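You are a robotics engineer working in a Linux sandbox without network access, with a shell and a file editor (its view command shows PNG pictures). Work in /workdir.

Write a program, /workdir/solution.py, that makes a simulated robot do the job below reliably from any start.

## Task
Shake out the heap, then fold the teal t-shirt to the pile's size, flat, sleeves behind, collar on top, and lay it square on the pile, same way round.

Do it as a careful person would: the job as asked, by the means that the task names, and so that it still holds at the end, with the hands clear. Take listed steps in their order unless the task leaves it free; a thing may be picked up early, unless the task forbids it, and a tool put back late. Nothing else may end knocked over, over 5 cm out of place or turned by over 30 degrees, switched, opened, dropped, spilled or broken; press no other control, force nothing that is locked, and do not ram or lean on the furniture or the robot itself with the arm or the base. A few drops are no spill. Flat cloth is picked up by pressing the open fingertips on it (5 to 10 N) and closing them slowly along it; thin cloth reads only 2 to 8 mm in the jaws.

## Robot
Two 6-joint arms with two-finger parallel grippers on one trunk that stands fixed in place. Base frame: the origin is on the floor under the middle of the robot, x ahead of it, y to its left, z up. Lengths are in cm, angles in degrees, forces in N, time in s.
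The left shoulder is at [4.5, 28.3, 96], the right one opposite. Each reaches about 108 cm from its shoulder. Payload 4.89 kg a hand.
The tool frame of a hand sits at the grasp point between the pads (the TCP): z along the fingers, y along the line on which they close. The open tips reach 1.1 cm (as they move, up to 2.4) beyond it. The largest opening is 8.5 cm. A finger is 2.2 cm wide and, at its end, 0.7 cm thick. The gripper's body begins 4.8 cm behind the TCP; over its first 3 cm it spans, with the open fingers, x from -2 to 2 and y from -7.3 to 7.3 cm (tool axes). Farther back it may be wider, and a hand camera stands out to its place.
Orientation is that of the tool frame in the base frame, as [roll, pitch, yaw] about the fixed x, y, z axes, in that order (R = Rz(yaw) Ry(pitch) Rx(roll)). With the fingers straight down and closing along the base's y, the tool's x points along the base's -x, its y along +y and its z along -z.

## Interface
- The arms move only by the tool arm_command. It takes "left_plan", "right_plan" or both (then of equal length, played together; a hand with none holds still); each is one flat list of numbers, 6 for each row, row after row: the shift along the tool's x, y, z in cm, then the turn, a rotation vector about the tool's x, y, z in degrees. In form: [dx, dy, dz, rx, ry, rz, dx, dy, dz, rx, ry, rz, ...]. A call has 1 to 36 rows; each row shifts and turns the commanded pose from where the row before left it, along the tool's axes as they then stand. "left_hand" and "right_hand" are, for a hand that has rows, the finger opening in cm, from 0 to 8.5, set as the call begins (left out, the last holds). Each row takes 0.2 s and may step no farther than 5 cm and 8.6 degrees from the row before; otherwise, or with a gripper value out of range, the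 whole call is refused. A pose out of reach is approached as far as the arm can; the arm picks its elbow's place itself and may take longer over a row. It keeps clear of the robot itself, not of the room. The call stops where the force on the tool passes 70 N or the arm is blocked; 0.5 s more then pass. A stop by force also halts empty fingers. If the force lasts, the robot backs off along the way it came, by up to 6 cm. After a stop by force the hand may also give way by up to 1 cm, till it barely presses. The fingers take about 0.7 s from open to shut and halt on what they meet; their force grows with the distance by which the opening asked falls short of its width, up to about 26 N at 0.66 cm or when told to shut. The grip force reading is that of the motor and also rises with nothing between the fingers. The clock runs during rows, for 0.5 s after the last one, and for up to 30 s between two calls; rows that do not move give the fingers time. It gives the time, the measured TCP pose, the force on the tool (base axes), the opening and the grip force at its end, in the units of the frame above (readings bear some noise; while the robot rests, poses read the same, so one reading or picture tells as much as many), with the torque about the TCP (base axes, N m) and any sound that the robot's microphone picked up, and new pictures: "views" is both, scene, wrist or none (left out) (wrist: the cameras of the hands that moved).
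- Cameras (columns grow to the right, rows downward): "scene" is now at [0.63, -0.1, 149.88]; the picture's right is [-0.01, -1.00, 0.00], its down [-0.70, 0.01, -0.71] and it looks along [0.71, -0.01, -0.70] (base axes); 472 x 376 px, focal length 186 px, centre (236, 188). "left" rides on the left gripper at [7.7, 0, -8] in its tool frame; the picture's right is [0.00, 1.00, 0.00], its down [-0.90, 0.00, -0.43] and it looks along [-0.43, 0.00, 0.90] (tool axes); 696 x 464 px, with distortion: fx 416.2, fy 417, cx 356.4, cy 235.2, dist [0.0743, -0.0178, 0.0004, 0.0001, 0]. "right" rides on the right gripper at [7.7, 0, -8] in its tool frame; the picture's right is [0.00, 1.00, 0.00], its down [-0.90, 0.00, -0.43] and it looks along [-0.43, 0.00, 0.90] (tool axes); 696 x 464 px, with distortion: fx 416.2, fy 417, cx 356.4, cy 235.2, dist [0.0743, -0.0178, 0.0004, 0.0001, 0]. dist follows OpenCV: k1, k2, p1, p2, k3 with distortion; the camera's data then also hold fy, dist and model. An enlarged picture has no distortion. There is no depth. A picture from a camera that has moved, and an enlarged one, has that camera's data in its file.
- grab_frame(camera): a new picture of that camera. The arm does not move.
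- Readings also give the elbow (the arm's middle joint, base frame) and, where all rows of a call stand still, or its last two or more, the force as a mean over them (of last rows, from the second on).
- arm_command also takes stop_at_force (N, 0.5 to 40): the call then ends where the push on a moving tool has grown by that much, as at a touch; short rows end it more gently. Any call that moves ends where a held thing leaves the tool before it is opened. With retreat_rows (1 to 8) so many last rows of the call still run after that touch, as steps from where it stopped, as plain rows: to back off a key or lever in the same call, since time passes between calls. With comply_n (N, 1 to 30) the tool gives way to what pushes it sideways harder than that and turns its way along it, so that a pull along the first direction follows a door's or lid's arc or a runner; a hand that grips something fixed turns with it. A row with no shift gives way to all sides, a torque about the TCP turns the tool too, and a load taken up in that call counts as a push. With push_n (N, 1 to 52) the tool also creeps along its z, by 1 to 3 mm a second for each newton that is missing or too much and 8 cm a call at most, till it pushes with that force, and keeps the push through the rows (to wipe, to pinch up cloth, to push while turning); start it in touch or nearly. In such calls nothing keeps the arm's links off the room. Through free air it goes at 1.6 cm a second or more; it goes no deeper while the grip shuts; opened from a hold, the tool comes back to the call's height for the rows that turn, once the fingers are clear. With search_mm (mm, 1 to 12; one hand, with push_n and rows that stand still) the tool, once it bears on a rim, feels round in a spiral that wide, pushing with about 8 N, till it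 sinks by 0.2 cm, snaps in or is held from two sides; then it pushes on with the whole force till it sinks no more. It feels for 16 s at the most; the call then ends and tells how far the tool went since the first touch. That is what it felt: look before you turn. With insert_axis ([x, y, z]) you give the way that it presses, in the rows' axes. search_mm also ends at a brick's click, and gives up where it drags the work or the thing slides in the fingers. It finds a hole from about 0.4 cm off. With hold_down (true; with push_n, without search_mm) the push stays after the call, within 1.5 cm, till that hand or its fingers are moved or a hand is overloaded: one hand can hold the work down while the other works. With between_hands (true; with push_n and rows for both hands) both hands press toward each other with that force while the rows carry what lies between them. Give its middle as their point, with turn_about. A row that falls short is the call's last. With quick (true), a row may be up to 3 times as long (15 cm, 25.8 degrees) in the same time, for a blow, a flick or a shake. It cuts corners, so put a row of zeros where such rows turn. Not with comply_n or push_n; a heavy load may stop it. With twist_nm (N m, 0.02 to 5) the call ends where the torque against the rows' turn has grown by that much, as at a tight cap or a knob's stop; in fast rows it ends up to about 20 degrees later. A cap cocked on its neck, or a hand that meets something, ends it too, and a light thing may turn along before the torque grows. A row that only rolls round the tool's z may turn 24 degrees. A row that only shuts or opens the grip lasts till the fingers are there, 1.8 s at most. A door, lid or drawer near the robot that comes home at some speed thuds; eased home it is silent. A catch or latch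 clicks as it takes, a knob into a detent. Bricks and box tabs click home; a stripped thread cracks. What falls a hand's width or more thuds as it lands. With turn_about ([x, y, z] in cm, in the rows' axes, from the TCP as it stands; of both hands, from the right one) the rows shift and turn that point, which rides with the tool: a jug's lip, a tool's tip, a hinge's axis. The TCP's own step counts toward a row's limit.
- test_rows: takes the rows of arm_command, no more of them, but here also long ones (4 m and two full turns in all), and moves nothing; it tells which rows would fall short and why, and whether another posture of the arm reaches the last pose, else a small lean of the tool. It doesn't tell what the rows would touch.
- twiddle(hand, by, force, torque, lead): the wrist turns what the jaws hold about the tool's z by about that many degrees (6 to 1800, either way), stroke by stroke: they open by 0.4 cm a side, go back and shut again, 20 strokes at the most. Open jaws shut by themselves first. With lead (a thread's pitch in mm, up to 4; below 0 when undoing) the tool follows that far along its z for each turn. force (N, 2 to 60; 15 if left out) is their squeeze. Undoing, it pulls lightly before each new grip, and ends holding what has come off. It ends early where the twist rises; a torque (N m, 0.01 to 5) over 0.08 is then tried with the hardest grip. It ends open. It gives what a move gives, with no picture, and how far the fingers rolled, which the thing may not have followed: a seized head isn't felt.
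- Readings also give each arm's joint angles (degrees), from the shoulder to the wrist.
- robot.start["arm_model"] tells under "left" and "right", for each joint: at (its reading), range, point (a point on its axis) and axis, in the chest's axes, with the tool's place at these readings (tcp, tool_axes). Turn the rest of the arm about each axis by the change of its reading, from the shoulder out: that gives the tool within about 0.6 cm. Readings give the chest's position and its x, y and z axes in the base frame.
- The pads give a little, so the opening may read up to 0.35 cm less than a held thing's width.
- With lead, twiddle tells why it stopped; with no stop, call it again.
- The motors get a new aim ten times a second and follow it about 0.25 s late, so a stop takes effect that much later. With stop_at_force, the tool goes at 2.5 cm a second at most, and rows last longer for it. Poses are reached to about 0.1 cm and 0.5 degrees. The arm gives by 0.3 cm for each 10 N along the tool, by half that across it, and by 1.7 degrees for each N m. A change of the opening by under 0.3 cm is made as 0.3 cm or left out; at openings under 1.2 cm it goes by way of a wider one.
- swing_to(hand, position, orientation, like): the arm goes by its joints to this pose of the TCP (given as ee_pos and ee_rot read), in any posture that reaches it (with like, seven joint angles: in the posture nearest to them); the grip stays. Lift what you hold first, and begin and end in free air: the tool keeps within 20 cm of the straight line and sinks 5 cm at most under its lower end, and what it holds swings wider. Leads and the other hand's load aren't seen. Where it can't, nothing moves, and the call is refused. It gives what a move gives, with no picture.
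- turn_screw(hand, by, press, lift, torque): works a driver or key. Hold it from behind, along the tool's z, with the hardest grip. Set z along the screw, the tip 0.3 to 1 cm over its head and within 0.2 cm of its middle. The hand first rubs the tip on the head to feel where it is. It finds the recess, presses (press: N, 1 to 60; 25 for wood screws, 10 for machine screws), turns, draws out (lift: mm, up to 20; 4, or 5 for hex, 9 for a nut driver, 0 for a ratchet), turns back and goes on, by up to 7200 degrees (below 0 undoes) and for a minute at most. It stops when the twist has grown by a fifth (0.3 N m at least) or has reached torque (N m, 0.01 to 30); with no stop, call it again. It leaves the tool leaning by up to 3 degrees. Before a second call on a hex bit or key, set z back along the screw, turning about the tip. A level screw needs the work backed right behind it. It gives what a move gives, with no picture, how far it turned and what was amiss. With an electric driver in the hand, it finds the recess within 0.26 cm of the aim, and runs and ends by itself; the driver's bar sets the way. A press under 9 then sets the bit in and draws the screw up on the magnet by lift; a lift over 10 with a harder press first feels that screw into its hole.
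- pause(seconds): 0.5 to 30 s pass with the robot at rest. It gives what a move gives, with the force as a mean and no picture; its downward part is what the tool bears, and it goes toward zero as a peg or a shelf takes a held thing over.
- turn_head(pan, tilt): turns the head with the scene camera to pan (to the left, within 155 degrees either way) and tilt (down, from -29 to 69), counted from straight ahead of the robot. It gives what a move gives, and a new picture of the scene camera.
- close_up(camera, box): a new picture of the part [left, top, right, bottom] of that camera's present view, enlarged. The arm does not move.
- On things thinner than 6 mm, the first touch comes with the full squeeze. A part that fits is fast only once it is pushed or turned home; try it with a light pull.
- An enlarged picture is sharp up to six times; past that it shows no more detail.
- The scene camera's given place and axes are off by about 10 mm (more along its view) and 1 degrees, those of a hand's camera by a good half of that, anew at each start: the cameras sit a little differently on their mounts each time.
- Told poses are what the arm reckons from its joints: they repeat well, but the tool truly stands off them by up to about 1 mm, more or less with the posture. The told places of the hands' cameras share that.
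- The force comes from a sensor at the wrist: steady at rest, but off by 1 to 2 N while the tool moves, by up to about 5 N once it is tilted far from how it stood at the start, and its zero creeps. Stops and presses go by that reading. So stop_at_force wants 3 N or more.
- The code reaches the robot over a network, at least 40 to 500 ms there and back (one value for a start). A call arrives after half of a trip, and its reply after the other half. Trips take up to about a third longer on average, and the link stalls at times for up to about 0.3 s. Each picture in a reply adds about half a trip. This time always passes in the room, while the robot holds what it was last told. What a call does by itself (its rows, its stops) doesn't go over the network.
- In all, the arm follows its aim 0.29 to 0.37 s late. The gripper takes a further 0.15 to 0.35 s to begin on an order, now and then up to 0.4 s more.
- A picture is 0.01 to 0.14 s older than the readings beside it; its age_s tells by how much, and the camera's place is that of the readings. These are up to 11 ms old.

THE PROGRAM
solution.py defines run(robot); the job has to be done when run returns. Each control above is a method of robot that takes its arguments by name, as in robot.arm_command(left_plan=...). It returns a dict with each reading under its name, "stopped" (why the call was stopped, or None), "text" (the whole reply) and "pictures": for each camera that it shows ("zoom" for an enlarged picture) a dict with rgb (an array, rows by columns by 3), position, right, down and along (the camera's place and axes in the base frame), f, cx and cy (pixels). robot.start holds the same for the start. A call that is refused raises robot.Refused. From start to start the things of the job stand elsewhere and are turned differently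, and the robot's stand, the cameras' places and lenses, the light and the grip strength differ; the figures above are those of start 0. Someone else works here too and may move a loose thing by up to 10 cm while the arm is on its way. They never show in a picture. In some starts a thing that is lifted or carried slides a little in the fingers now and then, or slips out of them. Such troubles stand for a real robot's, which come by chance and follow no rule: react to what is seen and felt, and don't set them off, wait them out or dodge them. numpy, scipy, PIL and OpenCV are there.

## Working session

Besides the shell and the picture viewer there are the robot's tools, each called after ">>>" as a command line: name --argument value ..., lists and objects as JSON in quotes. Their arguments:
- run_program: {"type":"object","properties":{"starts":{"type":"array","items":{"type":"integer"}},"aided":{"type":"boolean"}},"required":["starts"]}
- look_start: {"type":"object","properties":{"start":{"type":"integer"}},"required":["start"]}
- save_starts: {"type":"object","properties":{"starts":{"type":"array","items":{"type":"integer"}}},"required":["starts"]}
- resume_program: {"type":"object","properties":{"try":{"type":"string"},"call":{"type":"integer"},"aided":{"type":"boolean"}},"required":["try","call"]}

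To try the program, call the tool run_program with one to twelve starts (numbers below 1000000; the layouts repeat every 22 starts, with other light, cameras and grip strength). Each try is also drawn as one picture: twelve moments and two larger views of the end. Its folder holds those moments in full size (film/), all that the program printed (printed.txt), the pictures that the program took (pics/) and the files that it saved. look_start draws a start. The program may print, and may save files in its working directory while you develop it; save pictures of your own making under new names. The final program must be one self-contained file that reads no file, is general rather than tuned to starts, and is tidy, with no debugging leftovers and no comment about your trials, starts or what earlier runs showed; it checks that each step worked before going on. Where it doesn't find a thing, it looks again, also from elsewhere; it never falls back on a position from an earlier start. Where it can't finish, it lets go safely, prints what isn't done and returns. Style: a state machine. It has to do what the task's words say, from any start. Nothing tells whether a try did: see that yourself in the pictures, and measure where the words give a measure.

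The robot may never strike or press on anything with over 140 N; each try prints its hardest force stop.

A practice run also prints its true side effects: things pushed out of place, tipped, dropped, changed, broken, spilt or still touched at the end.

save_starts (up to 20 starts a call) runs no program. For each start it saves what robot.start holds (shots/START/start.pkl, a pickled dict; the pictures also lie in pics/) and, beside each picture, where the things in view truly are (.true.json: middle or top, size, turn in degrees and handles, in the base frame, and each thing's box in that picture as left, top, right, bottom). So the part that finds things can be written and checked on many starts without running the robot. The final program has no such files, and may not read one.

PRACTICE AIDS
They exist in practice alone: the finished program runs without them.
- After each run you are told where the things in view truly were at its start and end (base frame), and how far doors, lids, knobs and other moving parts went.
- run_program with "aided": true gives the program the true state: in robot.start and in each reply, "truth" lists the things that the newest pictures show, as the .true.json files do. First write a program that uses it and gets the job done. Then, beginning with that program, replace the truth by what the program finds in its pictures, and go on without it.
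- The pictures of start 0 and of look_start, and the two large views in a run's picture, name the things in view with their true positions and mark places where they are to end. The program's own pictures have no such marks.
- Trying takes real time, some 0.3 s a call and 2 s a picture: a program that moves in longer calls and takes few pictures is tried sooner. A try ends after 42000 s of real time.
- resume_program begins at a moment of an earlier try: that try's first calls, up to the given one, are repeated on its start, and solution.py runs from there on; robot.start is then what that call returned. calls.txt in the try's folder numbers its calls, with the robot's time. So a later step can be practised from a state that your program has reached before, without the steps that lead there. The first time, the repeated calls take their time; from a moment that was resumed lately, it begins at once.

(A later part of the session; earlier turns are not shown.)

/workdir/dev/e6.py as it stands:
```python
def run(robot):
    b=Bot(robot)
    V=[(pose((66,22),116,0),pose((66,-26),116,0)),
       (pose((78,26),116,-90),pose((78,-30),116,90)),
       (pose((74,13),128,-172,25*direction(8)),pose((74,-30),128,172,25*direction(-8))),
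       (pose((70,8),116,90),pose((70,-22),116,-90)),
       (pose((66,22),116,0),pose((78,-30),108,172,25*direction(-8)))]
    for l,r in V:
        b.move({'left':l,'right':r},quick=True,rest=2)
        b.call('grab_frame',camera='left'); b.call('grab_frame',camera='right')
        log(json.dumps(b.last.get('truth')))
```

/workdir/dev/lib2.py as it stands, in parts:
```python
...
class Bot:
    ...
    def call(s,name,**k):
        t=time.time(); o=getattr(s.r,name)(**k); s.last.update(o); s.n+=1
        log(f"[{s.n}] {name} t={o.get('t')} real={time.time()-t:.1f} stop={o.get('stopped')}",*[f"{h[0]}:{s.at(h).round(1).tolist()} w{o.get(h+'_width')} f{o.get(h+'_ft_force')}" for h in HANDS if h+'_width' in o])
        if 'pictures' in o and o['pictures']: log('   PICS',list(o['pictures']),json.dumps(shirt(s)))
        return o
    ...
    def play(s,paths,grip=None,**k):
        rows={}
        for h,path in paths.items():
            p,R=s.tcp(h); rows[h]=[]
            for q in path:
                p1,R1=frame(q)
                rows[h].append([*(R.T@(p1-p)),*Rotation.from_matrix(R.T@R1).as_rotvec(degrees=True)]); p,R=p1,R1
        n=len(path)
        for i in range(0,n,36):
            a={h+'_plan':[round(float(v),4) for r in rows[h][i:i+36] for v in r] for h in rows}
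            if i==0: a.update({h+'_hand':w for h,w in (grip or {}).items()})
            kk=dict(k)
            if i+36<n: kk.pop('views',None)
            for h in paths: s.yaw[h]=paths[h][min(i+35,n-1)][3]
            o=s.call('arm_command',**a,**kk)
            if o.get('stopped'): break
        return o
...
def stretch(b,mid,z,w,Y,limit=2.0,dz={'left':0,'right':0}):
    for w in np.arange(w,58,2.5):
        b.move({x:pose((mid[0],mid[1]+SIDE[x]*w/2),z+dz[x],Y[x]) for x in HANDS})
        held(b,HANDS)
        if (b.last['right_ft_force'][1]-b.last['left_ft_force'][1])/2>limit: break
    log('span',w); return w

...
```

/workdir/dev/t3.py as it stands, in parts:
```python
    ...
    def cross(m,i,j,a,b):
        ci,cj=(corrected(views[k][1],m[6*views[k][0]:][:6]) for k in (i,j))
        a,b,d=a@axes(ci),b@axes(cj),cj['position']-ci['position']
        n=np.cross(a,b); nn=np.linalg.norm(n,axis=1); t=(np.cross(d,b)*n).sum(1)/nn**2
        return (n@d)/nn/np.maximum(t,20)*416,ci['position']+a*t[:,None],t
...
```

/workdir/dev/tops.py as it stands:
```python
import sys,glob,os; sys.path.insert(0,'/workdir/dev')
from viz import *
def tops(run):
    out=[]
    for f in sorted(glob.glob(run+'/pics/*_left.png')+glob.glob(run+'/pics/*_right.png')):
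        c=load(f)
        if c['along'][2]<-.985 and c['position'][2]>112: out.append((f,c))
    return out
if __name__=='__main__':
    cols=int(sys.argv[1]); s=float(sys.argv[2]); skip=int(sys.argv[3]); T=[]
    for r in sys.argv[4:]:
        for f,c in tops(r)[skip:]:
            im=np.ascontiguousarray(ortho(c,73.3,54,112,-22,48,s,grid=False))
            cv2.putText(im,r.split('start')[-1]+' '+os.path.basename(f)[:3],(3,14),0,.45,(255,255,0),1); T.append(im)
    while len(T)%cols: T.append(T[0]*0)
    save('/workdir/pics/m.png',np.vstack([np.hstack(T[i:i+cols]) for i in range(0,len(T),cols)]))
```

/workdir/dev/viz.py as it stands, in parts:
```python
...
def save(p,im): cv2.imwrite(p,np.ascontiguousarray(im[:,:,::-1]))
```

View /workdir/pics/m.png

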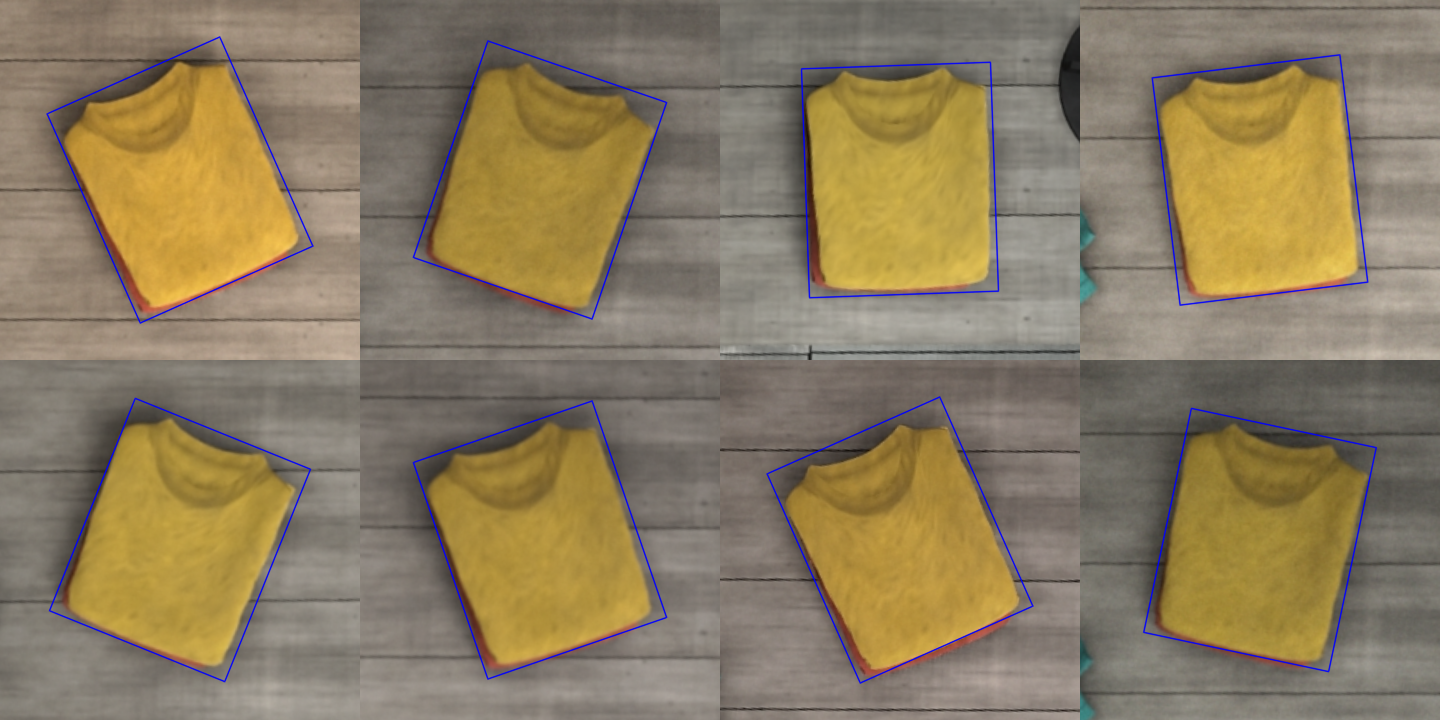

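```bash
cd /workdir && cat > dev/main.py <<'E'
"""Shake out a heaped t-shirt, fold it to the size of a pile and lay it on the pile.

Lengths are in cm and angles in degrees, in the base frame. A hand's pose is
[x, y, z, yaw, lean_x, lean_y]: the place of its shut fingertips, its turn about the
vertical, and how far the fingers point away from straight down.
"""
import itertools

import cv2
import numpy as np
from scipy.ndimage import gaussian_filter1d, map_coordinates, maximum_filter1d
from scipy.optimize import least_squares
from scipy.spatial.transform import Rotation

HANDS = ("left", "right")
SIDE = {"left": 1, "right": -1}
OTHER = {"left": "right", "right": "left"}

# The arm's build: first axis, offsets of the wrist, and upper arm plus forearm.
ARM_ROOT = {"left": np.array([6.0, 42.0, 96.0]), "right": np.array([6.0, -42.0, 96.0])}
WRIST_ASIDE, WRIST_LINK, TOOL_LENGTH, ARM_LENGTH = 13.35, 10.0, 24.2, 81.6
TIP = 2.4

BITE = 3.0          # opening with which cloth is pinched
INSET = 2.0         # a pinch's distance from the cloth's edge
PRESS = 7           # N on the fingertips while they close
TAPER = 1.4         # the creases close in toward the hem, so that it stays hidden
SHOULDER_GRIP = 13.5
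TILT = 0

# Half the outline of a small t-shirt from neck to hem: (toward the collar, sideways).
PATTERN = np.array([(-1.4, 0), (-1.1, 3), (0, 5.2), (-1.6, 6.8), (-4.3, 13.3), (-11, 24.8),
                    (-19.2, 19.4), (-18.4, 15.6), (-42, 15), (-42, 0)])
CUFF_TOP, CUFF_LOW, ARMPIT, HEM_CORNER = PATTERN[5:9]


class Trouble(Exception):
    """A step did not work."""


# ---------------------------------------------------------------- geometry

def unit(v):
    return np.asarray(v, float) / (np.linalg.norm(v) + 1e-9)


def heading(v):
    return float(np.degrees(np.arctan2(v[1], v[0])))


def direction(angle):
    return np.array([np.cos(np.radians(angle)), np.sin(np.radians(angle))])


def wrap(angle):
    return (angle + 180) % 360 - 180


class Frame:
    """A place and a heading on the table; its first axis points to a garment's collar."""

    def __init__(self, origin, angle):
        self.origin, self.angle = np.asarray(origin, float), wrap(angle)
        self.ahead, self.aside = direction(angle), direction(angle + 90)

    def world(self, points):
        return self.origin + np.asarray(points) @ [self.ahead, self.aside]

    def local(self, points):
        return (np.asarray(points) - self.origin) @ np.transpose([self.ahead, self.aside])


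def pose(xy, z, yaw=0.0, lean=(0, 0)):
    return np.array([xy[0], xy[1], z, yaw, lean[0], lean[1]], float)


def raised(q, dz):
    return q + [0, 0, dz, 0, 0, 0]


def tool_frame(q):
    """The TCP and the tool's axes at a pose."""
    c, s = direction(q[3])
    lean = Rotation.from_rotvec([q[5], -q[4], 0], degrees=True).as_matrix()
    axes = lean @ [[-c, -s, 0], [-s, c, 0], [0, 0, -1]]
    return q[:3] - TIP * axes[:, 2], axes


def arm_heading(hand, point):
    d = point[:2] - ARM_ROOT[hand][:2]
    return heading(d) + SIDE[hand] * np.degrees(np.arcsin(WRIST_ASIDE / np.linalg.norm(d)))


def spare_reach(hand, q):
    tcp, axes = tool_frame(q)
    wrist = tcp - TOOL_LENGTH * axes[:, 2]
    out = direction(arm_heading(hand, wrist))
    joint = wrist - WRIST_LINK * unit(np.cross(axes[:, 2], [-out[1], out[0], 0])) - ARM_ROOT[hand]
    return ARM_LENGTH - np.hypot(joint[:2] @ out, joint[2])


def within_reach(hand, q):
    """The pose, leant outward as far as the arm needs to get there."""
    q = q.copy()
    for _ in range(75):
        if spare_reach(hand, q) > 0.6:
            return q
        q[4:] += direction(arm_heading(hand, q))
    raise Trouble(f"the {hand} hand cannot reach {q[:3].round()}")


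def pinch_pose(hand, xy, z, closing, other=None):
    """A pose with both fingertips level that closes about along the heading `closing`.

    Camera and wrist keep away from the point `other`, where the other hand works.
    """
    arm, options = arm_heading(hand, xy), []
    for off, half_turn in itertools.product(range(-80, 91, 10), (-90, 90)):
        twist = wrap(closing + off + half_turn - arm)
        ahead = direction(arm + twist)
        toward = 0 if other is None else ahead @ unit(other - xy)
        crowded = other is not None and np.linalg.norm(other - xy) < 20
        for lean in sorted(range(-38, 25, 2), key=abs):
            q = pose(xy, z, arm + twist, ahead * lean)
            if (not crowded or lean * toward > 9) and spare_reach(hand, q) > 0.8:
                cost = abs(off) + 1.5 * abs(lean) - 12 * toward + 0.02 * abs(twist)
                options.append((cost, q))
                break
    if not options:
        raise Trouble(f"the {hand} hand cannot pinch at {xy.round()}")
    return min(options, key=lambda option: option[0])[1]


# ---------------------------------------------------------------- arms

class Arms:
    """Moves the hands through poses and keeps their latest readings."""

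    def __init__(self, robot):
        self.robot, self.last = robot, dict(robot.start)
        self.yaw = dict.fromkeys(HANDS, 0.0)

    def call(self, name, **arguments):
        try:
            reply = getattr(self.robot, name)(**arguments)
        except self.robot.Refused as refusal:
            raise Trouble(f"{name} was refused: {refusal}") from refusal
        self.last.update(reply)
        return reply

    def tool(self, hand):
        axes = Rotation.from_euler("xyz", self.last[hand + "_ee_rot"], degrees=True).as_matrix()
        return np.array(self.last[hand + "_ee_pos"], float), axes

    def at(self, hand):
        tcp, axes = self.tool(hand)
        fingers = axes[:, 2]
        lean = unit(fingers[:2]) * np.degrees(np.arccos(np.clip(-fingers[2], -1, 1)))
        upright = Rotation.from_rotvec([-lean[1], lean[0], 0], degrees=True).apply(axes[:, 0])
        self.yaw[hand] += wrap(heading(-upright) - self.yaw[hand])
        return np.array([*(tcp + TIP * fingers), self.yaw[hand], *lean])

    def holds(self, hand):
        return 0.06 < self.last[hand + "_width"] < 2.5

    def play(self, paths, opening=None, **options):
        """Runs one row for each pose of the paths, and checks that the hands got there."""
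        length = len(next(iter(paths.values())))
        for first in range(0, length, 36):
            arguments = dict(options)
            for hand, path in paths.items():
                frames = [self.tool(hand)] + [tool_frame(q) for q in path[first:first + 36]]
                rows = [[*(a.T @ (q - p)), *Rotation.from_matrix(a.T @ b).as_rotvec(degrees=True)]
                        for (p, a), (q, b) in zip(frames, frames[1:])]
                arguments[hand + "_plan"] = np.round(rows, 4).ravel().tolist()
                if opening is not None:
                    arguments[hand + "_hand"] = opening
            stopped = self.call("arm_command", **arguments).get("stopped")
            miss = 0
            for hand, path in paths.items():
                gaps = [np.linalg.norm(self.tool(hand)[0] - tool_frame(q)[0])
                        + np.linalg.norm(self.tool(hand)[1] - tool_frame(q)[1])
                        for q in path[first:first + 36]]
                self.yaw[hand] = path[first + int(np.argmin(gaps))][3]
                miss = max(miss, gaps[-1])
            if stopped or miss > 2:
                raise Trouble(stopped or "a hand fell short of its aim")

    def move(self, ways, step=4.6, quick=False, rest=0, opening=None):
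        """Takes each hand through its list of poses, the hands keeping pace with each other."""
        step, turn = (2 * step, 23) if quick else (step, 8.2)
        paths = {hand: [self.at(hand)] for hand in ways}
        ways = {hand: paths[hand] + list(way) for hand, way in ways.items()}
        for leg in range(1, len(next(iter(ways.values())))):
            count = 1
            while True:
                part = {hand: [within_reach(hand, q) for q in
                               np.linspace(way[leg - 1], way[leg], count + 1)[1:]]
                        for hand, way in ways.items()}
                worst = 0
                for hand in ways:
                    frames = [tool_frame(q) for q in paths[hand][-1:] + part[hand]]
                    for (p, a), (q, b) in zip(frames, frames[1:]):
                        angle = np.degrees(Rotation.from_matrix(a.T @ b).magnitude())
                        worst = max(worst, np.linalg.norm(q - p) / step, angle / turn)
                if worst <= 1 or count > 100:
                    break
                count = max(count + 1, int(count * worst))
            for hand in ways:
                paths[hand] += part[hand] + part[hand][-1:] * quick
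        self.play({hand: path[1:] + path[-1:] * rest for hand, path in paths.items()},
                  opening, quick=quick)

    def stay(self, hands, rows=1, opening=None, **options):
        for hand in hands:
            options[hand + "_plan"] = [0] * 6 * rows
            if opening is not None:
                options[hand + "_hand"] = opening
        self.call("arm_command", **options)

    def check_hold(self, hands):
        for hand in hands:
            if not self.holds(hand):
                raise Trouble(f"the {hand} hand does not hold the cloth")

    def carry(self, ways, **options):
        self.move(ways, **options)
        self.check_hold(ways)

    def pinch(self, poses, thickness=0.3):
        """Comes down on the cloth from above, presses on it and closes the fingers."""
        self.move({hand: [raised(q, 16)] for hand, q in poses.items()}, quick=True, opening=BITE)
        self.move({hand: [raised(q, 5), raised(q, thickness + 0.5)] for hand, q in poses.items()})
        self.stay(poses, 2, push_n=PRESS)
        self.stay(poses, 1, opening=0, push_n=PRESS)
        self.check_hold(poses)

    def shake(self, hands, depth):
        self.play({hand: [raised(self.at(hand), dz) for dz in (-depth, -depth, 0, 0) * 2]
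                   for hand in hands}, quick=True)
        self.check_hold(hands)

    def release(self, hands):
        self.stay(hands, opening=BITE + 0.5)
        self.move({hand: [raised(self.at(hand), 4), raised(self.at(hand), 16)] for hand in hands})


# ---------------------------------------------------------------- cameras

def camera_axes(view):
    return np.array([view["right"], view["down"], view["along"]])


def lens(view):
    matrix = [[view["f"], 0, view["cx"]], [0, view.get("fy", view["f"]), view["cy"]], [0, 0, 1]]
    distortion = view.get("dist")
    return np.array(matrix, float), np.zeros(5) if distortion is None else np.array(distortion, float)


def sight_lines(view, pixels):
    """Directions through these pixels, in the camera's axes."""
    flat = cv2.undistortPoints(np.asarray(pixels, float).reshape(-1, 1, 2) + 0.5, *lens(view))
    return np.c_[flat[:, 0], np.ones(len(flat))]


def remounted(view, mount):
    """The view with its camera turned by mount[:3] and shifted by mount[3:] in its own axes."""
    right, down, along = Rotation.from_rotvec(mount[:3], degrees=True).as_matrix() @ camera_axes(view)
    position = view["position"] + mount[3:] @ camera_axes(view)
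    return dict(view, right=right, down=down, along=along, position=position)


def calibrate(views):
    """Finds how the hand cameras sit on their mounts, from spots that several views share.

    Takes (hand, view) pairs; returns each hand's correction and the spots' places.
    """
    sift, spots = cv2.SIFT_create(2500, contrastThreshold=0.01), []
    for _, view in views:
        grey = cv2.GaussianBlur(cv2.cvtColor(view["rgb"], cv2.COLOR_RGB2GRAY), (0, 0), 0.8)
        keys, looks = sift.detectAndCompute(cv2.createCLAHE(2, (6, 6)).apply(grey), None)
        spots.append((sight_lines(view, [key.pt for key in keys]), looks))

    def meet(mounts, i, j, a, b):
        """How far two bundles of sight lines miss each other (px), where, and how far away."""
        one, two = (remounted(views[k][1], mounts.reshape(2, 6)[HANDS.index(views[k][0])])
                    for k in (i, j))
        a, b, base = a @ camera_axes(one), b @ camera_axes(two), two["position"] - one["position"]
        normal = np.cross(a, b)
        size = np.linalg.norm(normal, axis=1) + 1e-9
        depth = (np.cross(base, b) * normal).sum(1) / size ** 2
        miss = normal @ base / size / np.maximum(depth, 20) * one["f"]
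        return miss, one["position"] + a * depth[:, None], depth

    mounts, pairs = np.zeros(12), []
    for i, j in itertools.combinations(range(len(views)), 2):
        matches = [m for m, n in cv2.BFMatcher().knnMatch(spots[i][1], spots[j][1], k=2)
                   if m.distance < 0.75 * n.distance]
        a = spots[i][0][[m.queryIdx for m in matches]]
        b = spots[j][0][[m.trainIdx for m in matches]]
        miss, _, depth = meet(mounts, i, j, a, b)
        good = (abs(miss) < 25) & (depth > 20) & (depth < 200)
        pairs.append((i, j, a[good], b[good]))
    for scale in (5, 1.5, 0.6):
        mounts = least_squares(lambda m: np.concatenate([meet(m, *p)[0] for p in pairs] + [m / 2]),
                               mounts, loss="cauchy", f_scale=scale).x
    places = [place[abs(miss) < 1] for miss, place, _ in (meet(mounts, *p) for p in pairs)]
    return dict(zip(HANDS, mounts.reshape(2, 6))), np.vstack(places)


class Plan:
    """A picture redrawn as seen from straight above, true to scale at the height z."""

    SCALE, SIZE = 5, np.array([84, 112])

    def __init__(self, view, z):
        self.corner = np.array([88, view["position"][1]]) + self.SIZE / 2
        xy = self.place(np.moveaxis(np.indices(self.SIZE * self.SCALE), 0, -1))
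        seen = (np.dstack([xy, np.full(xy.shape[:2], z)]) - view["position"]) @ camera_axes(view).T
        x, y = np.moveaxis(seen[..., :2] / np.maximum(seen[..., 2:], 1), -1, 0)
        matrix, (k1, k2, p1, p2, k3) = lens(view)
        r = np.minimum(x * x + y * y, 2)
        gain = 1 + k1 * r + k2 * r ** 2 + k3 * r ** 3
        u = matrix[0, 2] + matrix[0, 0] * (x * gain + 2 * p1 * x * y + p2 * (r + 2 * x * x))
        v = matrix[1, 2] + matrix[1, 1] * (y * gain + 2 * p2 * x * y + p1 * (r + 2 * y * y))
        self.rgb = cv2.remap(view["rgb"], np.float32(u - 0.5), np.float32(v - 0.5), cv2.INTER_LINEAR)

    def place(self, cells):
        return self.corner - (np.asarray(cells) + 0.5) / self.SCALE

    def cell(self, points):
        return (self.corner - points) * self.SCALE - 0.5


def teal(rgb):
    r, g, b = np.moveaxis(cv2.GaussianBlur(rgb, (0, 0), 0.8).astype(np.float32), -1, 0)
    return (g - r > 0.22 * g + 3) & (b - r > 0.12 * g) & (b < 1.15 * g) & (b > 0.62 * g)


def blobs(mask):
    """The outlines of a mask's patches, the largest first."""
    clean = cv2.morphologyEx(mask.astype(np.uint8), cv2.MORPH_OPEN, np.ones((3, 3), np.uint8))
    found = cv2.findContours(clean, cv2.RETR_EXTERNAL, cv2.CHAIN_APPROX_NONE)[0]
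    return sorted(found, key=cv2.contourArea, reverse=True)


def resampled(line, step):
    run = np.r_[0, np.cumsum(np.linalg.norm(np.diff(line, axis=0), axis=1))]
    return np.stack([np.interp(np.arange(0, run[-1], step), run, c) for c in line.T], 1)


# ---------------------------------------------------------------- garments

def pattern_rim():
    """Points round the whole pattern, and the outward direction at each."""
    points = resampled(np.vstack([PATTERN, PATTERN[-2::-1] * [1, -1]]), 0.8)
    along = np.roll(points, -1, 0) - np.roll(points, 1, 0)
    return points, along[:, ::-1] * [1, -1] / np.linalg.norm(along, axis=1, keepdims=True)


RIM, RIM_OUT = pattern_rim()
WHOLE = np.ones(len(RIM), bool)
HEM = RIM[:, 0] < -28
YOKE = {s: (RIM[:, 0] > -20) & (s * RIM[:, 1] > -13) & ((RIM[:, 0] > -6) | (s * RIM[:, 1] > 0))
        for s in (1, -1)}
FLANK = {s: s * RIM[:, 1] > np.where(RIM[:, 0] > -20, -6, 0) for s in (1, -1)}


class Shape:
    """A garment's outline in a plan."""

    STEP = 0.25

    def __init__(self, plan, blob):
        self.plan = plan
        self.mask = cv2.drawContours(np.zeros(plan.rgb.shape[:2], np.uint8), [blob], 0, 1, -1)
        self.inner = plan.place(np.argwhere(self.mask))
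        self.area, self.middle = len(self.inner) / plan.SCALE ** 2, self.inner.mean(0)
        inside, outside = (cv2.distanceTransform(m, cv2.DIST_L2, 5) for m in (self.mask, 1 - self.mask))
        self.depths = np.where(self.mask, inside - 0.5, 0.5 - outside) / plan.SCALE
        rim = gaussian_filter1d(plan.place(blob[:, 0, ::-1]), 1.5, axis=0, mode="wrap")
        self.rim = resampled(np.vstack([rim, rim[:1]]), self.STEP)
        if cv2.contourArea(np.float32(self.rim), oriented=True) < 0:
            self.rim = self.rim[::-1]

    def depth(self, points):
        """How far inside the outline the points lie."""
        cells = np.moveaxis(self.plan.cell(np.atleast_2d(points)), -1, 0)
        return map_coordinates(self.depths, cells, order=1, mode="nearest")

    def corners(self):
        """The outline's sharp points, each with the direction in which it points."""
        n = int(3 / self.STEP)
        a, b = self.rim - np.roll(self.rim, n, 0), np.roll(self.rim, -n, 0) - self.rim
        turn = np.degrees(np.arctan2(a[:, 0] * b[:, 1] - a[:, 1] * b[:, 0], (a * b).sum(1)))
        sharp = (turn >= min(40, turn.max())) & (turn == maximum_filter1d(turn, 2 * n, mode="wrap"))
        return [(self.rim[i], unit(unit(a[i]) - unit(b[i]))) for i in np.flatnonzero(sharp)]

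    def inside(self, point, out):
        """The place for a pinch at the edge that faces `out` near `point`."""
        line = point + np.outer(np.arange(5, -8, -0.1), out)
        deep = np.flatnonzero(self.depth(line) > 0)
        if not len(deep):
            raise Trouble("an edge of the shirt is not where it should be")
        return line[deep[0]] - INSET * out

    def fit(self, part):
        """Lays a part of the pattern on the outline; returns the mean misfit and the frame."""
        points = np.vstack([RIM[part], RIM[part] - 1.5 * RIM_OUT[part]])
        wanted = np.repeat([0, 1.4], part.sum())

        def misfit(x):
            return self.depth(Frame(x[:2], x[2]).world(points)) - wanted

        def cost(x):
            return np.minimum(abs(misfit(x)), 3).mean()

        anchors = [p * [1, s] for p in (CUFF_TOP, HEM_CORNER) for s in (1, -1)
                   if np.linalg.norm(RIM[part] - p * [1, s], axis=1).min() < 1]
        seeds = [[*Frame(corner, angle).world(-anchor), angle] for corner, _ in self.corners()
                 for anchor in anchors for angle in range(0, 360, 8)]
        best = min((least_squares(misfit, seed, loss="cauchy", f_scale=0.6, diff_step=1e-4).x
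                    for seed in sorted(seeds, key=cost)[:4]), key=cost)
        return cost(best), Frame(best[:2], best[2])

    def shows_print(self):
        """Whether the print that marks the shirt's front is in sight."""
        rgb = self.plan.rgb.astype(float)
        cloth = np.median(rgb[self.mask > 0], axis=0)
        pale = (self.depths > 0.8) & (rgb[..., 0] > cloth[1]) & (rgb[..., 2] > cloth[1])
        return pale.sum() / self.plan.SCALE ** 2 > 1

    def box(self, toward=None):
        """Frame, length and width of a folded garment; its collar end has the blunter corners."""
        def lopsided(angle):
            frame = Frame(self.middle, angle)
            return abs(self.depth(frame.world(frame.local(self.rim) * [1, -1]))).mean()

        _, size, angle = cv2.minAreaRect(np.float32(self.rim))
        angle = toward if toward is not None else angle + 90 * (size[1] > size[0])
        frame = Frame(self.middle, min(angle + np.arange(-12, 12.1, 0.5), key=lopsided))
        low, high = frame.local(self.rim).min(0), frame.local(self.rim).max(0)
        middle = (low + high) / 2
        turned = toward is None and middle[0] < 0
        return Frame(frame.world(middle), frame.angle + 180 * turned), *(high - low)


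def find_shirt(view, z):
    plan = Plan(view, z)
    found = blobs(teal(plan.rgb))
    if not found or cv2.contourArea(found[0]) < 80 * plan.SCALE ** 2:
        return None
    return Shape(plan, found[0])


def find_pile(view, z):
    """The top shirt of the pile: a plain, strongly coloured oblong."""
    plan = Plan(view, z)
    hue, saturation, value = np.moveaxis(
        cv2.cvtColor(cv2.GaussianBlur(plan.rgb, (0, 0), 0.8), cv2.COLOR_RGB2HSV).astype(int), -1, 0)
    coloured = (saturation > 125) & (value > 45) & ~teal(plan.rgb)
    for blob in blobs(coloured)[:4]:
        if cv2.contourArea(blob) > 200 * plan.SCALE ** 2:
            patch = Shape(plan, blob).mask > 0
            same = abs((hue - np.median(hue[patch]) + 90) % 180 - 90) < 7
            for top in blobs(coloured & patch & same)[:1]:
                shape = Shape(plan, top)
                _, length, width = shape.box()
                if shape.area > max(200, 0.82 * length * width) and 1.05 < length / width < 1.5:
                    return shape
    return None


# ---------------------------------------------------------------- the job

class Job:
    """The state machine: each state does one step, checks it and returns the next state."""

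    def __init__(self, robot):
        self.arms = Arms(robot)
        self.mounts = self.table = self.front = None
        self.pile = self.pile_size = self.pile_top = None
        self.shape = self.frame = self.corner = self.last_lay = None

    # -- looking

    @staticmethod
    def overhead(hand, xy, z):
        """The pose from which the hand's camera looks straight down at xy."""
        return pose(xy - np.array([2.3, 0]), z, -172 * SIDE[hand], 25 * direction(8 * SIDE[hand]))

    def picture(self, hand):
        view = self.arms.call("grab_frame", camera=hand)["pictures"][hand]
        return remounted(view, self.mounts[hand]) if self.mounts else view

    def go_overhead(self):
        self.arms.move({"left": [self.overhead("left", (78, 11), 128)],
                        "right": [self.overhead("right", (78, -30), 128)]},
                       quick=True, rest=1, opening=8.5)

    def park(self, hand):
        self.arms.move({hand: [pose((54, 36 * SIDE[hand]), self.table + 32)]}, quick=True)

    def see_shirt(self, height=0.4):
        self.go_overhead()
        for hand in HANDS:
            self.shape = find_shirt(self.picture(hand), self.table + height)
            if self.shape:
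                return self.shape
        raise Trouble("the shirt is not in sight")

    def see_pile(self):
        """Measures the pile from two heights; the two views agree only at its own height."""
        for spot in ((78, -30), (76, -48), (80, -12)):
            self.arms.move({"right": [self.overhead("right", spot, 128)]}, quick=True, opening=8.5)
            far = self.picture("right")
            rough = find_pile(far, self.table + 3)
            if not rough:
                continue
            self.arms.move({"right": [self.overhead("right", rough.middle, self.table + 34)]},
                           quick=True, rest=1)
            near = self.picture("right")
            close = find_pile(near, self.table + 3)
            if not close:
                continue
            eyes = [view["position"] for view in (far, near)]
            rates = [np.r_[s.middle - eye[:2], 2 * np.sqrt(s.area)] / (eye[2] - self.table - 3)
                     for s, eye in zip((rough, close), eyes)]
            gap = np.r_[rough.middle - close.middle, 2 * (np.sqrt(rough.area) - np.sqrt(close.area))]
            change = rates[0] - rates[1]
            edge = self.table + np.clip(3 + gap @ change / (change @ change), 1, 12)
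            self.pile, *self.pile_size = (find_pile(near, edge) or close).box()
            self.pile_top = edge + 0.8
            return
        raise Trouble("the pile is not in sight")

    def free_middle(self, half_width):
        """The y nearest the robot's middle at which something this wide lies clear of the pile."""
        corners = self.pile.world(np.multiply(self.pile_size, [[0.5, 0.5], [-0.5, 0.5], [0.5, -0.5], [-0.5, -0.5]]))
        return float(np.clip(corners[:, 1].max() + half_width + 2, 3, 16))

    # -- states

    def survey(self):
        """Calibrates the hand cameras, and finds the table's top, its front edge and the pile."""
        views = []
        for left, right in ((pose((66, 22), 116), pose((66, -26), 116)),
                            (pose((78, 26), 116, -90), pose((78, -30), 116, 90))):
            self.arms.move({"left": [left], "right": [right]}, quick=True, rest=1, opening=8.5)
            views += [(hand, self.picture(hand)) for hand in HANDS]
        self.go_overhead()
        views += [(hand, self.picture(hand)) for hand in HANDS]
        mounts, spots = calibrate(views)
        heights = spots[spots[:, 2] > 40, 2]
        if len(heights) < 60:
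            raise Trouble("the table is not in sight")
        level = max(heights, key=lambda z: (abs(heights - z) < 0.4).sum())
        on_top = spots[abs(spots[:, 2] - level) < 0.6]
        self.mounts, self.table = mounts, float(np.median(on_top[:, 2]))
        self.front = float(np.percentile(on_top[:, 0], 1)) - 1.8
        self.see_pile()
        return self.look

    def look(self):
        """Sees how the shirt lies and picks the step that brings it nearer to lying face down."""
        shape = self.see_shirt()
        face_up = shape.shows_print()
        self.corner = None
        if shape.area > 750:
            misfit, self.frame = shape.fit(WHOLE)
            if misfit < 0.6 and not face_up and abs(self.frame.angle) < 25:
                return self.fold_first_side
            if self.last_lay != "hem":
                misfit, self.frame = shape.fit(HEM)
                if misfit < 0.6 and shape.area > 1000 and self.frame.aside[1] * (1 - 2 * face_up) > 0.5:
                    return self.lay_by_hem
            (misfit, self.frame), side = min(((shape.fit(YOKE[s]), s) for s in (1, -1)),
                                             key=lambda fit: fit[0][0])
            if misfit < 0.55:
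                if self.frame.aside[1] * (1 - 2 * face_up) > 0.5 and self.last_lay is None:
                    return self.lay_by_shoulders
                self.corner = (self.frame.world(CUFF_TOP * [1, side]),
                               "left" if side * (1 - 2 * face_up) > 0 else "right")
        return self.shake_out

    def first_corner(self):
        """The corner to lift a shirt by, the way it points, and the hand for it."""
        corners = self.shape.corners()
        if self.corner:
            place, hand = self.corner
            return *min(corners, key=lambda c: np.linalg.norm(c[0] - place)), hand
        if self.shape.area < 400:
            return *max(corners, key=lambda c: c[0] @ direction(120)), "right"
        point, out = max(corners, key=lambda c: c[0][0])
        return point, out, "left" if point[1] > 0 else "right"

    def shake_out(self):
        """Hangs the shirt by a corner, takes its lowest one too, shakes it and lays it down."""
        arms, table = self.arms, self.table
        point, out, first = self.first_corner()
        second, side = OTHER[first], SIDE[first]
        self.last_lay = None
        grip = pinch_pose(first, point - 1.7 * out, table, heading(out) + 90)
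        self.park(second)
        arms.pinch({first: grip})
        top = pose((81, 3), table + 57, grip[3])
        arms.carry({first: [raised(grip, 15), top]})
        arms.shake([first], 12)

        length = self.hanging_length(top)
        touch = pose(top, min(top[2], table + length), grip[3])
        aside = pose((self.front + 4, 35 if side > 0 else -21), touch[2] - 19 - 4 * (side > 0), grip[3])
        watch = pose((self.front + 4, 3 - 8 * side), table + 30)
        arms.move({first: [touch, aside], second: [arms.at(second), watch]}, step=3.5, opening=None)
        arms.check_hold([first])
        tail = find_shirt(self.picture(second), table + 0.4)
        if not tail:
            raise Trouble("the shirt's lower end is not in sight")
        point, out = max(tail.corners(), key=lambda c: c[0] @ (touch - aside)[:2])
        arms.pinch({second: pinch_pose(second, point - 1.7 * out, table, heading(out) + 90)})

        yaws = {hand: arms.at(hand)[3] for hand in HANDS}
        middle = self.free_middle(20)

        def pair(x, span, height):
            return {h: pose((x, middle + SIDE[h] * span / 2), table + height, yaws[h]) for h in HANDS}

        span = length - 8
        arms.carry({first: [arms.at(first), pair(78, span, 42)[first]],
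                    second: [raised(arms.at(second), 14), pair(78, span, 42)[second]]})
        while span < 56 and arms.last["right_ft_force"][1] - arms.last["left_ft_force"][1] < 3:
            span += 2.5
            arms.carry({hand: [q] for hand, q in pair(78, span, 42).items()})
        arms.shake(HANDS, 8)
        way = [pair(self.front + dx, span - 1, dz) for dx, dz in ((36, 32), (11, 7), (2, 1.5))]
        arms.carry({hand: [step[hand] for step in way] for hand in HANDS}, step=3.5)
        arms.release(HANDS)
        return self.look

    def hanging_length(self, top):
        """How far the shirt hangs below the fingertips, as the head camera sees it."""
        view = self.arms.call("grab_frame", camera="scene")["pictures"]["scene"]
        found = blobs(teal(view["rgb"]))
        if not found:
            raise Trouble("the hanging shirt is not in sight")
        lines = sight_lines(view, found[0][:, 0]) @ camera_axes(view)
        lowest = (lines[:, 2] / lines[:, 0]).min() * (top[0] - view["position"][0]) + view["position"][2]
        return float(np.clip(top[2] - lowest, 36, 54))

    def spread(self, spots, outs, length, start, end):
        """Lifts the shirt at two spots of its edge, shakes it and draws it from x=start to x=end."""
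        arms, table = self.arms, self.table
        points = [self.shape.inside(self.frame.world(p), out) for p, out in zip(spots, outs)]
        order = np.argsort([-p[1] for p in points])
        grips = {hand: pinch_pose(hand, points[i], table, heading(outs[i]), points[1 - i])
                 for hand, i in zip(HANDS, order)}
        line = (grips["left"] - grips["right"])[:2]
        span, turn, middle = np.linalg.norm(line) + 0.3, 90 - heading(line), self.free_middle(25)
        arms.pinch(grips)

        def pair(x, height):
            return {h: pose((x, middle + SIDE[h] * span / 2), table + height, grips[h][3] + turn)
                    for h in HANDS}

        high = pair(74, length + 9)
        arms.carry({hand: [raised(grips[hand], 12), high[hand]] for hand in HANDS})
        arms.shake(HANDS, 8)
        ahead = np.sign(end - start)
        way = [pair(start, length + 2), pair(start + 7 * ahead, length - 2),
               pair(end - 9 * ahead, 6), pair(end, 1.3)]
        arms.carry({hand: [step[hand] for step in way] for hand in HANDS}, step=3.5)
        arms.release(HANDS)
        return self.look

    def lay_by_shoulders(self):
        """Draws the shirt away from the robot by its shoulders, which leaves it face down."""
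        self.last_lay = "shoulders"
        drop = np.interp(SHOULDER_GRIP, PATTERN[:6, 1], PATTERN[:6, 0])
        spots = [(drop, s * SHOULDER_GRIP) for s in (1, -1)]
        outs = [direction(self.frame.angle + s * 25) for s in (1, -1)]
        length = drop - HEM_CORNER[0] - INSET - BITE / 2
        return self.spread(spots, outs, length, self.front - 4, self.front + 2.5 + length)

    def lay_by_hem(self):
        """Draws the shirt toward the robot by its hem, which leaves it face down."""
        self.last_lay = "hem"
        spots = [(HEM_CORNER + [0, -2.2]) * [1, s] for s in (1, -1)]
        length = -HEM_CORNER[0] - INSET - BITE / 2
        return self.spread(spots, [-self.frame.ahead] * 2, length, self.front + length + 9, self.front + 4)

    def fold(self, grips, crease, out, give, thickness):
        """Pinches a flap and turns it over a crease; `out` points from the crease to the flap."""
        self.arms.pinch(grips, thickness)
        ways = {}
        for hand, grip in grips.items():
            travel = 2 * (grip[:2] - crease) @ out - give
            ways[hand] = [pose(grip[:2] - out * travel * (1 - np.cos(t)) / 2,
                               self.table + thickness + (1.2 + thickness) * t / np.pi + 0.32 * travel * np.sin(t),
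                               grip[3], grip[4:] + TILT * out * t / np.pi)
                          for t in np.linspace(0, np.pi, 9)[1:]]
        self.arms.carry(ways, step=2.5)
        self.arms.release(HANDS)

    def crease(self, side):
        """The two ends of a side's crease, in the shirt's frame."""
        half = self.pile_size[1] / 2 + 0.2
        return np.array([(0, side * half), (HEM_CORNER[0], side * (half - TAPER))])

    def fold_side(self, side):
        """Turns one side over onto the back, by its sleeve and its corner of the hem."""
        frame = self.frame
        top, bottom = frame.world(self.crease(side))
        out = direction(heading(top - bottom) + 90 * side)
        sleeve = direction(frame.angle + side * 122)
        cuff = self.shape.inside(frame.world((0.6 * CUFF_TOP + 0.4 * CUFF_LOW) * [1, side]), sleeve)
        hem = self.shape.inside(frame.world((HEM_CORNER + [0, -3]) * [1, side]), -frame.ahead)
        hem = self.shape.inside(hem + 0.5 * frame.ahead, out)
        far = "left" if side > 0 else "right"
        self.fold({far: pinch_pose(far, cuff, self.table, heading(out), hem),
                   OTHER[far]: pinch_pose(OTHER[far], hem, self.table, heading(out), cuff)},
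                  top, out, 3.2, 0.3)

    def fold_first_side(self):
        self.fold_side(-1)
        misfit, self.frame = self.see_shirt(0.6).fit(FLANK[1])
        outermost = -self.frame.local(self.shape.rim)[:, 1].min()
        if misfit > 0.9 or abs(outermost - self.pile_size[1] / 2) > 2:
            raise Trouble("the first side did not fold as it should")
        return self.fold_second_side

    def fold_second_side(self):
        self.fold_side(1)
        self.frame, length, width = self.see_shirt(0.8).box(self.frame.angle)
        if length < 37 or abs(width - self.pile_size[1]) > 2.5:
            raise Trouble("the second side did not fold as it should")
        return self.fold_hem_up

    def fold_hem_up(self):
        """Turns the lower half of the strip over onto the upper half."""
        frame, rim = self.frame, self.frame.local(self.shape.rim)
        lower = rim[rim[:, 0] < rim[:, 0].min() + 5]
        edges = lower[:, 1].max() - 2.2, lower[:, 1].min() + 2.2
        points = [self.shape.inside(frame.world((rim[:, 0].min(), y)), -frame.ahead) for y in edges]
        grips = {hand: pinch_pose(hand, points[i], self.table, frame.angle, points[1 - i])
                 for i, hand in enumerate(HANDS)}
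        self.fold(grips, frame.world((rim[:, 0].max() - self.pile_size[0] - 0.3, 0)), -frame.ahead, 3.6, 0.8)
        self.frame, *size = self.see_shirt(1.2).box(frame.angle)
        if abs(np.subtract(size, self.pile_size)).max() > 2.5:
            raise Trouble("the folded shirt has not the pile's size")
        return self.lay_on_pile

    def lay_on_pile(self):
        """Lifts the packet by its folded end, turns its front up and draws it onto the pile."""
        arms, frame = self.arms, self.frame
        self.see_pile()
        rim = frame.local(self.shape.rim)
        length = np.ptp(rim[:, 0])
        point = frame.world((rim[:, 0].min() + INSET + 0.6, 0))
        grip = pinch_pose("right", point, self.table, frame.angle)
        self.park("left")
        arms.pinch({"right": grip}, 2.0)
        hang = length - INSET - 0.6 - BITE / 2
        turn = wrap(self.pile.angle - frame.angle)
        yaw = min(grip[3] + turn + np.array([-180, 180]), key=abs)
        end = length / 2 - hang

        def over(back, height):
            return pose(self.pile.world((end + back, 0)), self.pile_top + height, yaw)

        lifted = pose(point + 8 * frame.ahead, self.pile_top + hang + 5, grip[3])
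        arms.carry({"right": [raised(grip, 5), lifted, over(hang + 4, hang + 5)]}, step=3, rest=2)
        arms.carry({"right": [over(hang + 4, hang), over(hang - 2, hang - 2), over(5, 4), over(0, 1.5)]}, step=2)
        arms.release(["right"])
        return self.inspect

    def inspect(self):
        self.arms.move({"right": [self.overhead("right", self.pile.origin, self.table + 38)]},
                       quick=True, rest=1, opening=8.5)
        self.shape = find_shirt(self.picture("right"), self.pile_top + 1)
        self.frame, *size = self.shape.box(self.pile.angle)
        return None

    def let_go(self):
        """Sets down what the hands hold, and lifts them clear."""
        arms = self.arms
        holding = [hand for hand in HANDS if arms.holds(hand)]
        if holding and max(arms.at(hand)[2] for hand in holding) > self.table + 14:
            arms.move({h: [pose((78, 8 + 8 * SIDE[h]), self.table + 14, arms.at(h)[3])] if h in holding
                       else [pose((54, 36 * SIDE[h]), self.table + 32, arms.at(h)[3])] for h in HANDS})
        arms.release(HANDS)


def run(robot):
    job = Job(robot)
    state = job.survey
    for _ in range(40):
        try:
            state = state()
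        except Trouble as trouble:
            print(trouble)
            job.let_go()
            state = job.look
        if state is None:
            return
E
cat > dev/t5.py <<'E'
import sys,glob,time; sys.path.insert(0,'dev')
from viz import load,save
from tops import tops
from main import *
T=[]
for r in sys.argv[1:]:
    for f,c in tops(r)[1:]:
        S=find_shirt(c,73.4)
        if not S: continue
        t=time.time(); F=[S.fit(p) for p in (WHOLE,HEM,YOKE[1],YOKE[-1])]
        im=S.plan.rgb.copy()
        for (m,fr),p,col in zip(F,(WHOLE,HEM,YOKE[1],YOKE[-1]),((255,255,255),(255,0,0),(255,255,0),(255,0,255))):
            if m<.75:
                for q in S.plan.cell(fr.world(RIM[p])): cv2.circle(im,(int(q[1]),int(q[0])),1,col,-1)
        im=np.ascontiguousarray(im[110:385,120:440]); im=cv2.resize(im,None,fx=.8,fy=.8,interpolation=cv2.INTER_AREA)
        cv2.putText(im,f"{r[5:8]} {r.split('start')[1]} {f[-12:-9]} a{S.area:.0f} p{int(S.shows_print())}",(2,12),0,.42,(255,255,0),1)
        cv2.putText(im,' '.join(f'{m:.2f}' for m,_ in F),(2,26),0,.42,(255,255,0),1); T.append(im)
print(time.time()-t)
while len(T)%6: T.append(T[0]*0)
save('pics/m.png',np.vstack([np.hstack(T[i:i+6]) for i in range(0,len(T),6)]))
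E
python3 dev/t5.py runs/008_start{0,1,2,4,5,7,8,10} runs/007_start{0,1,2} && echo ok
```

```text
0.18822288513183594
ok
```

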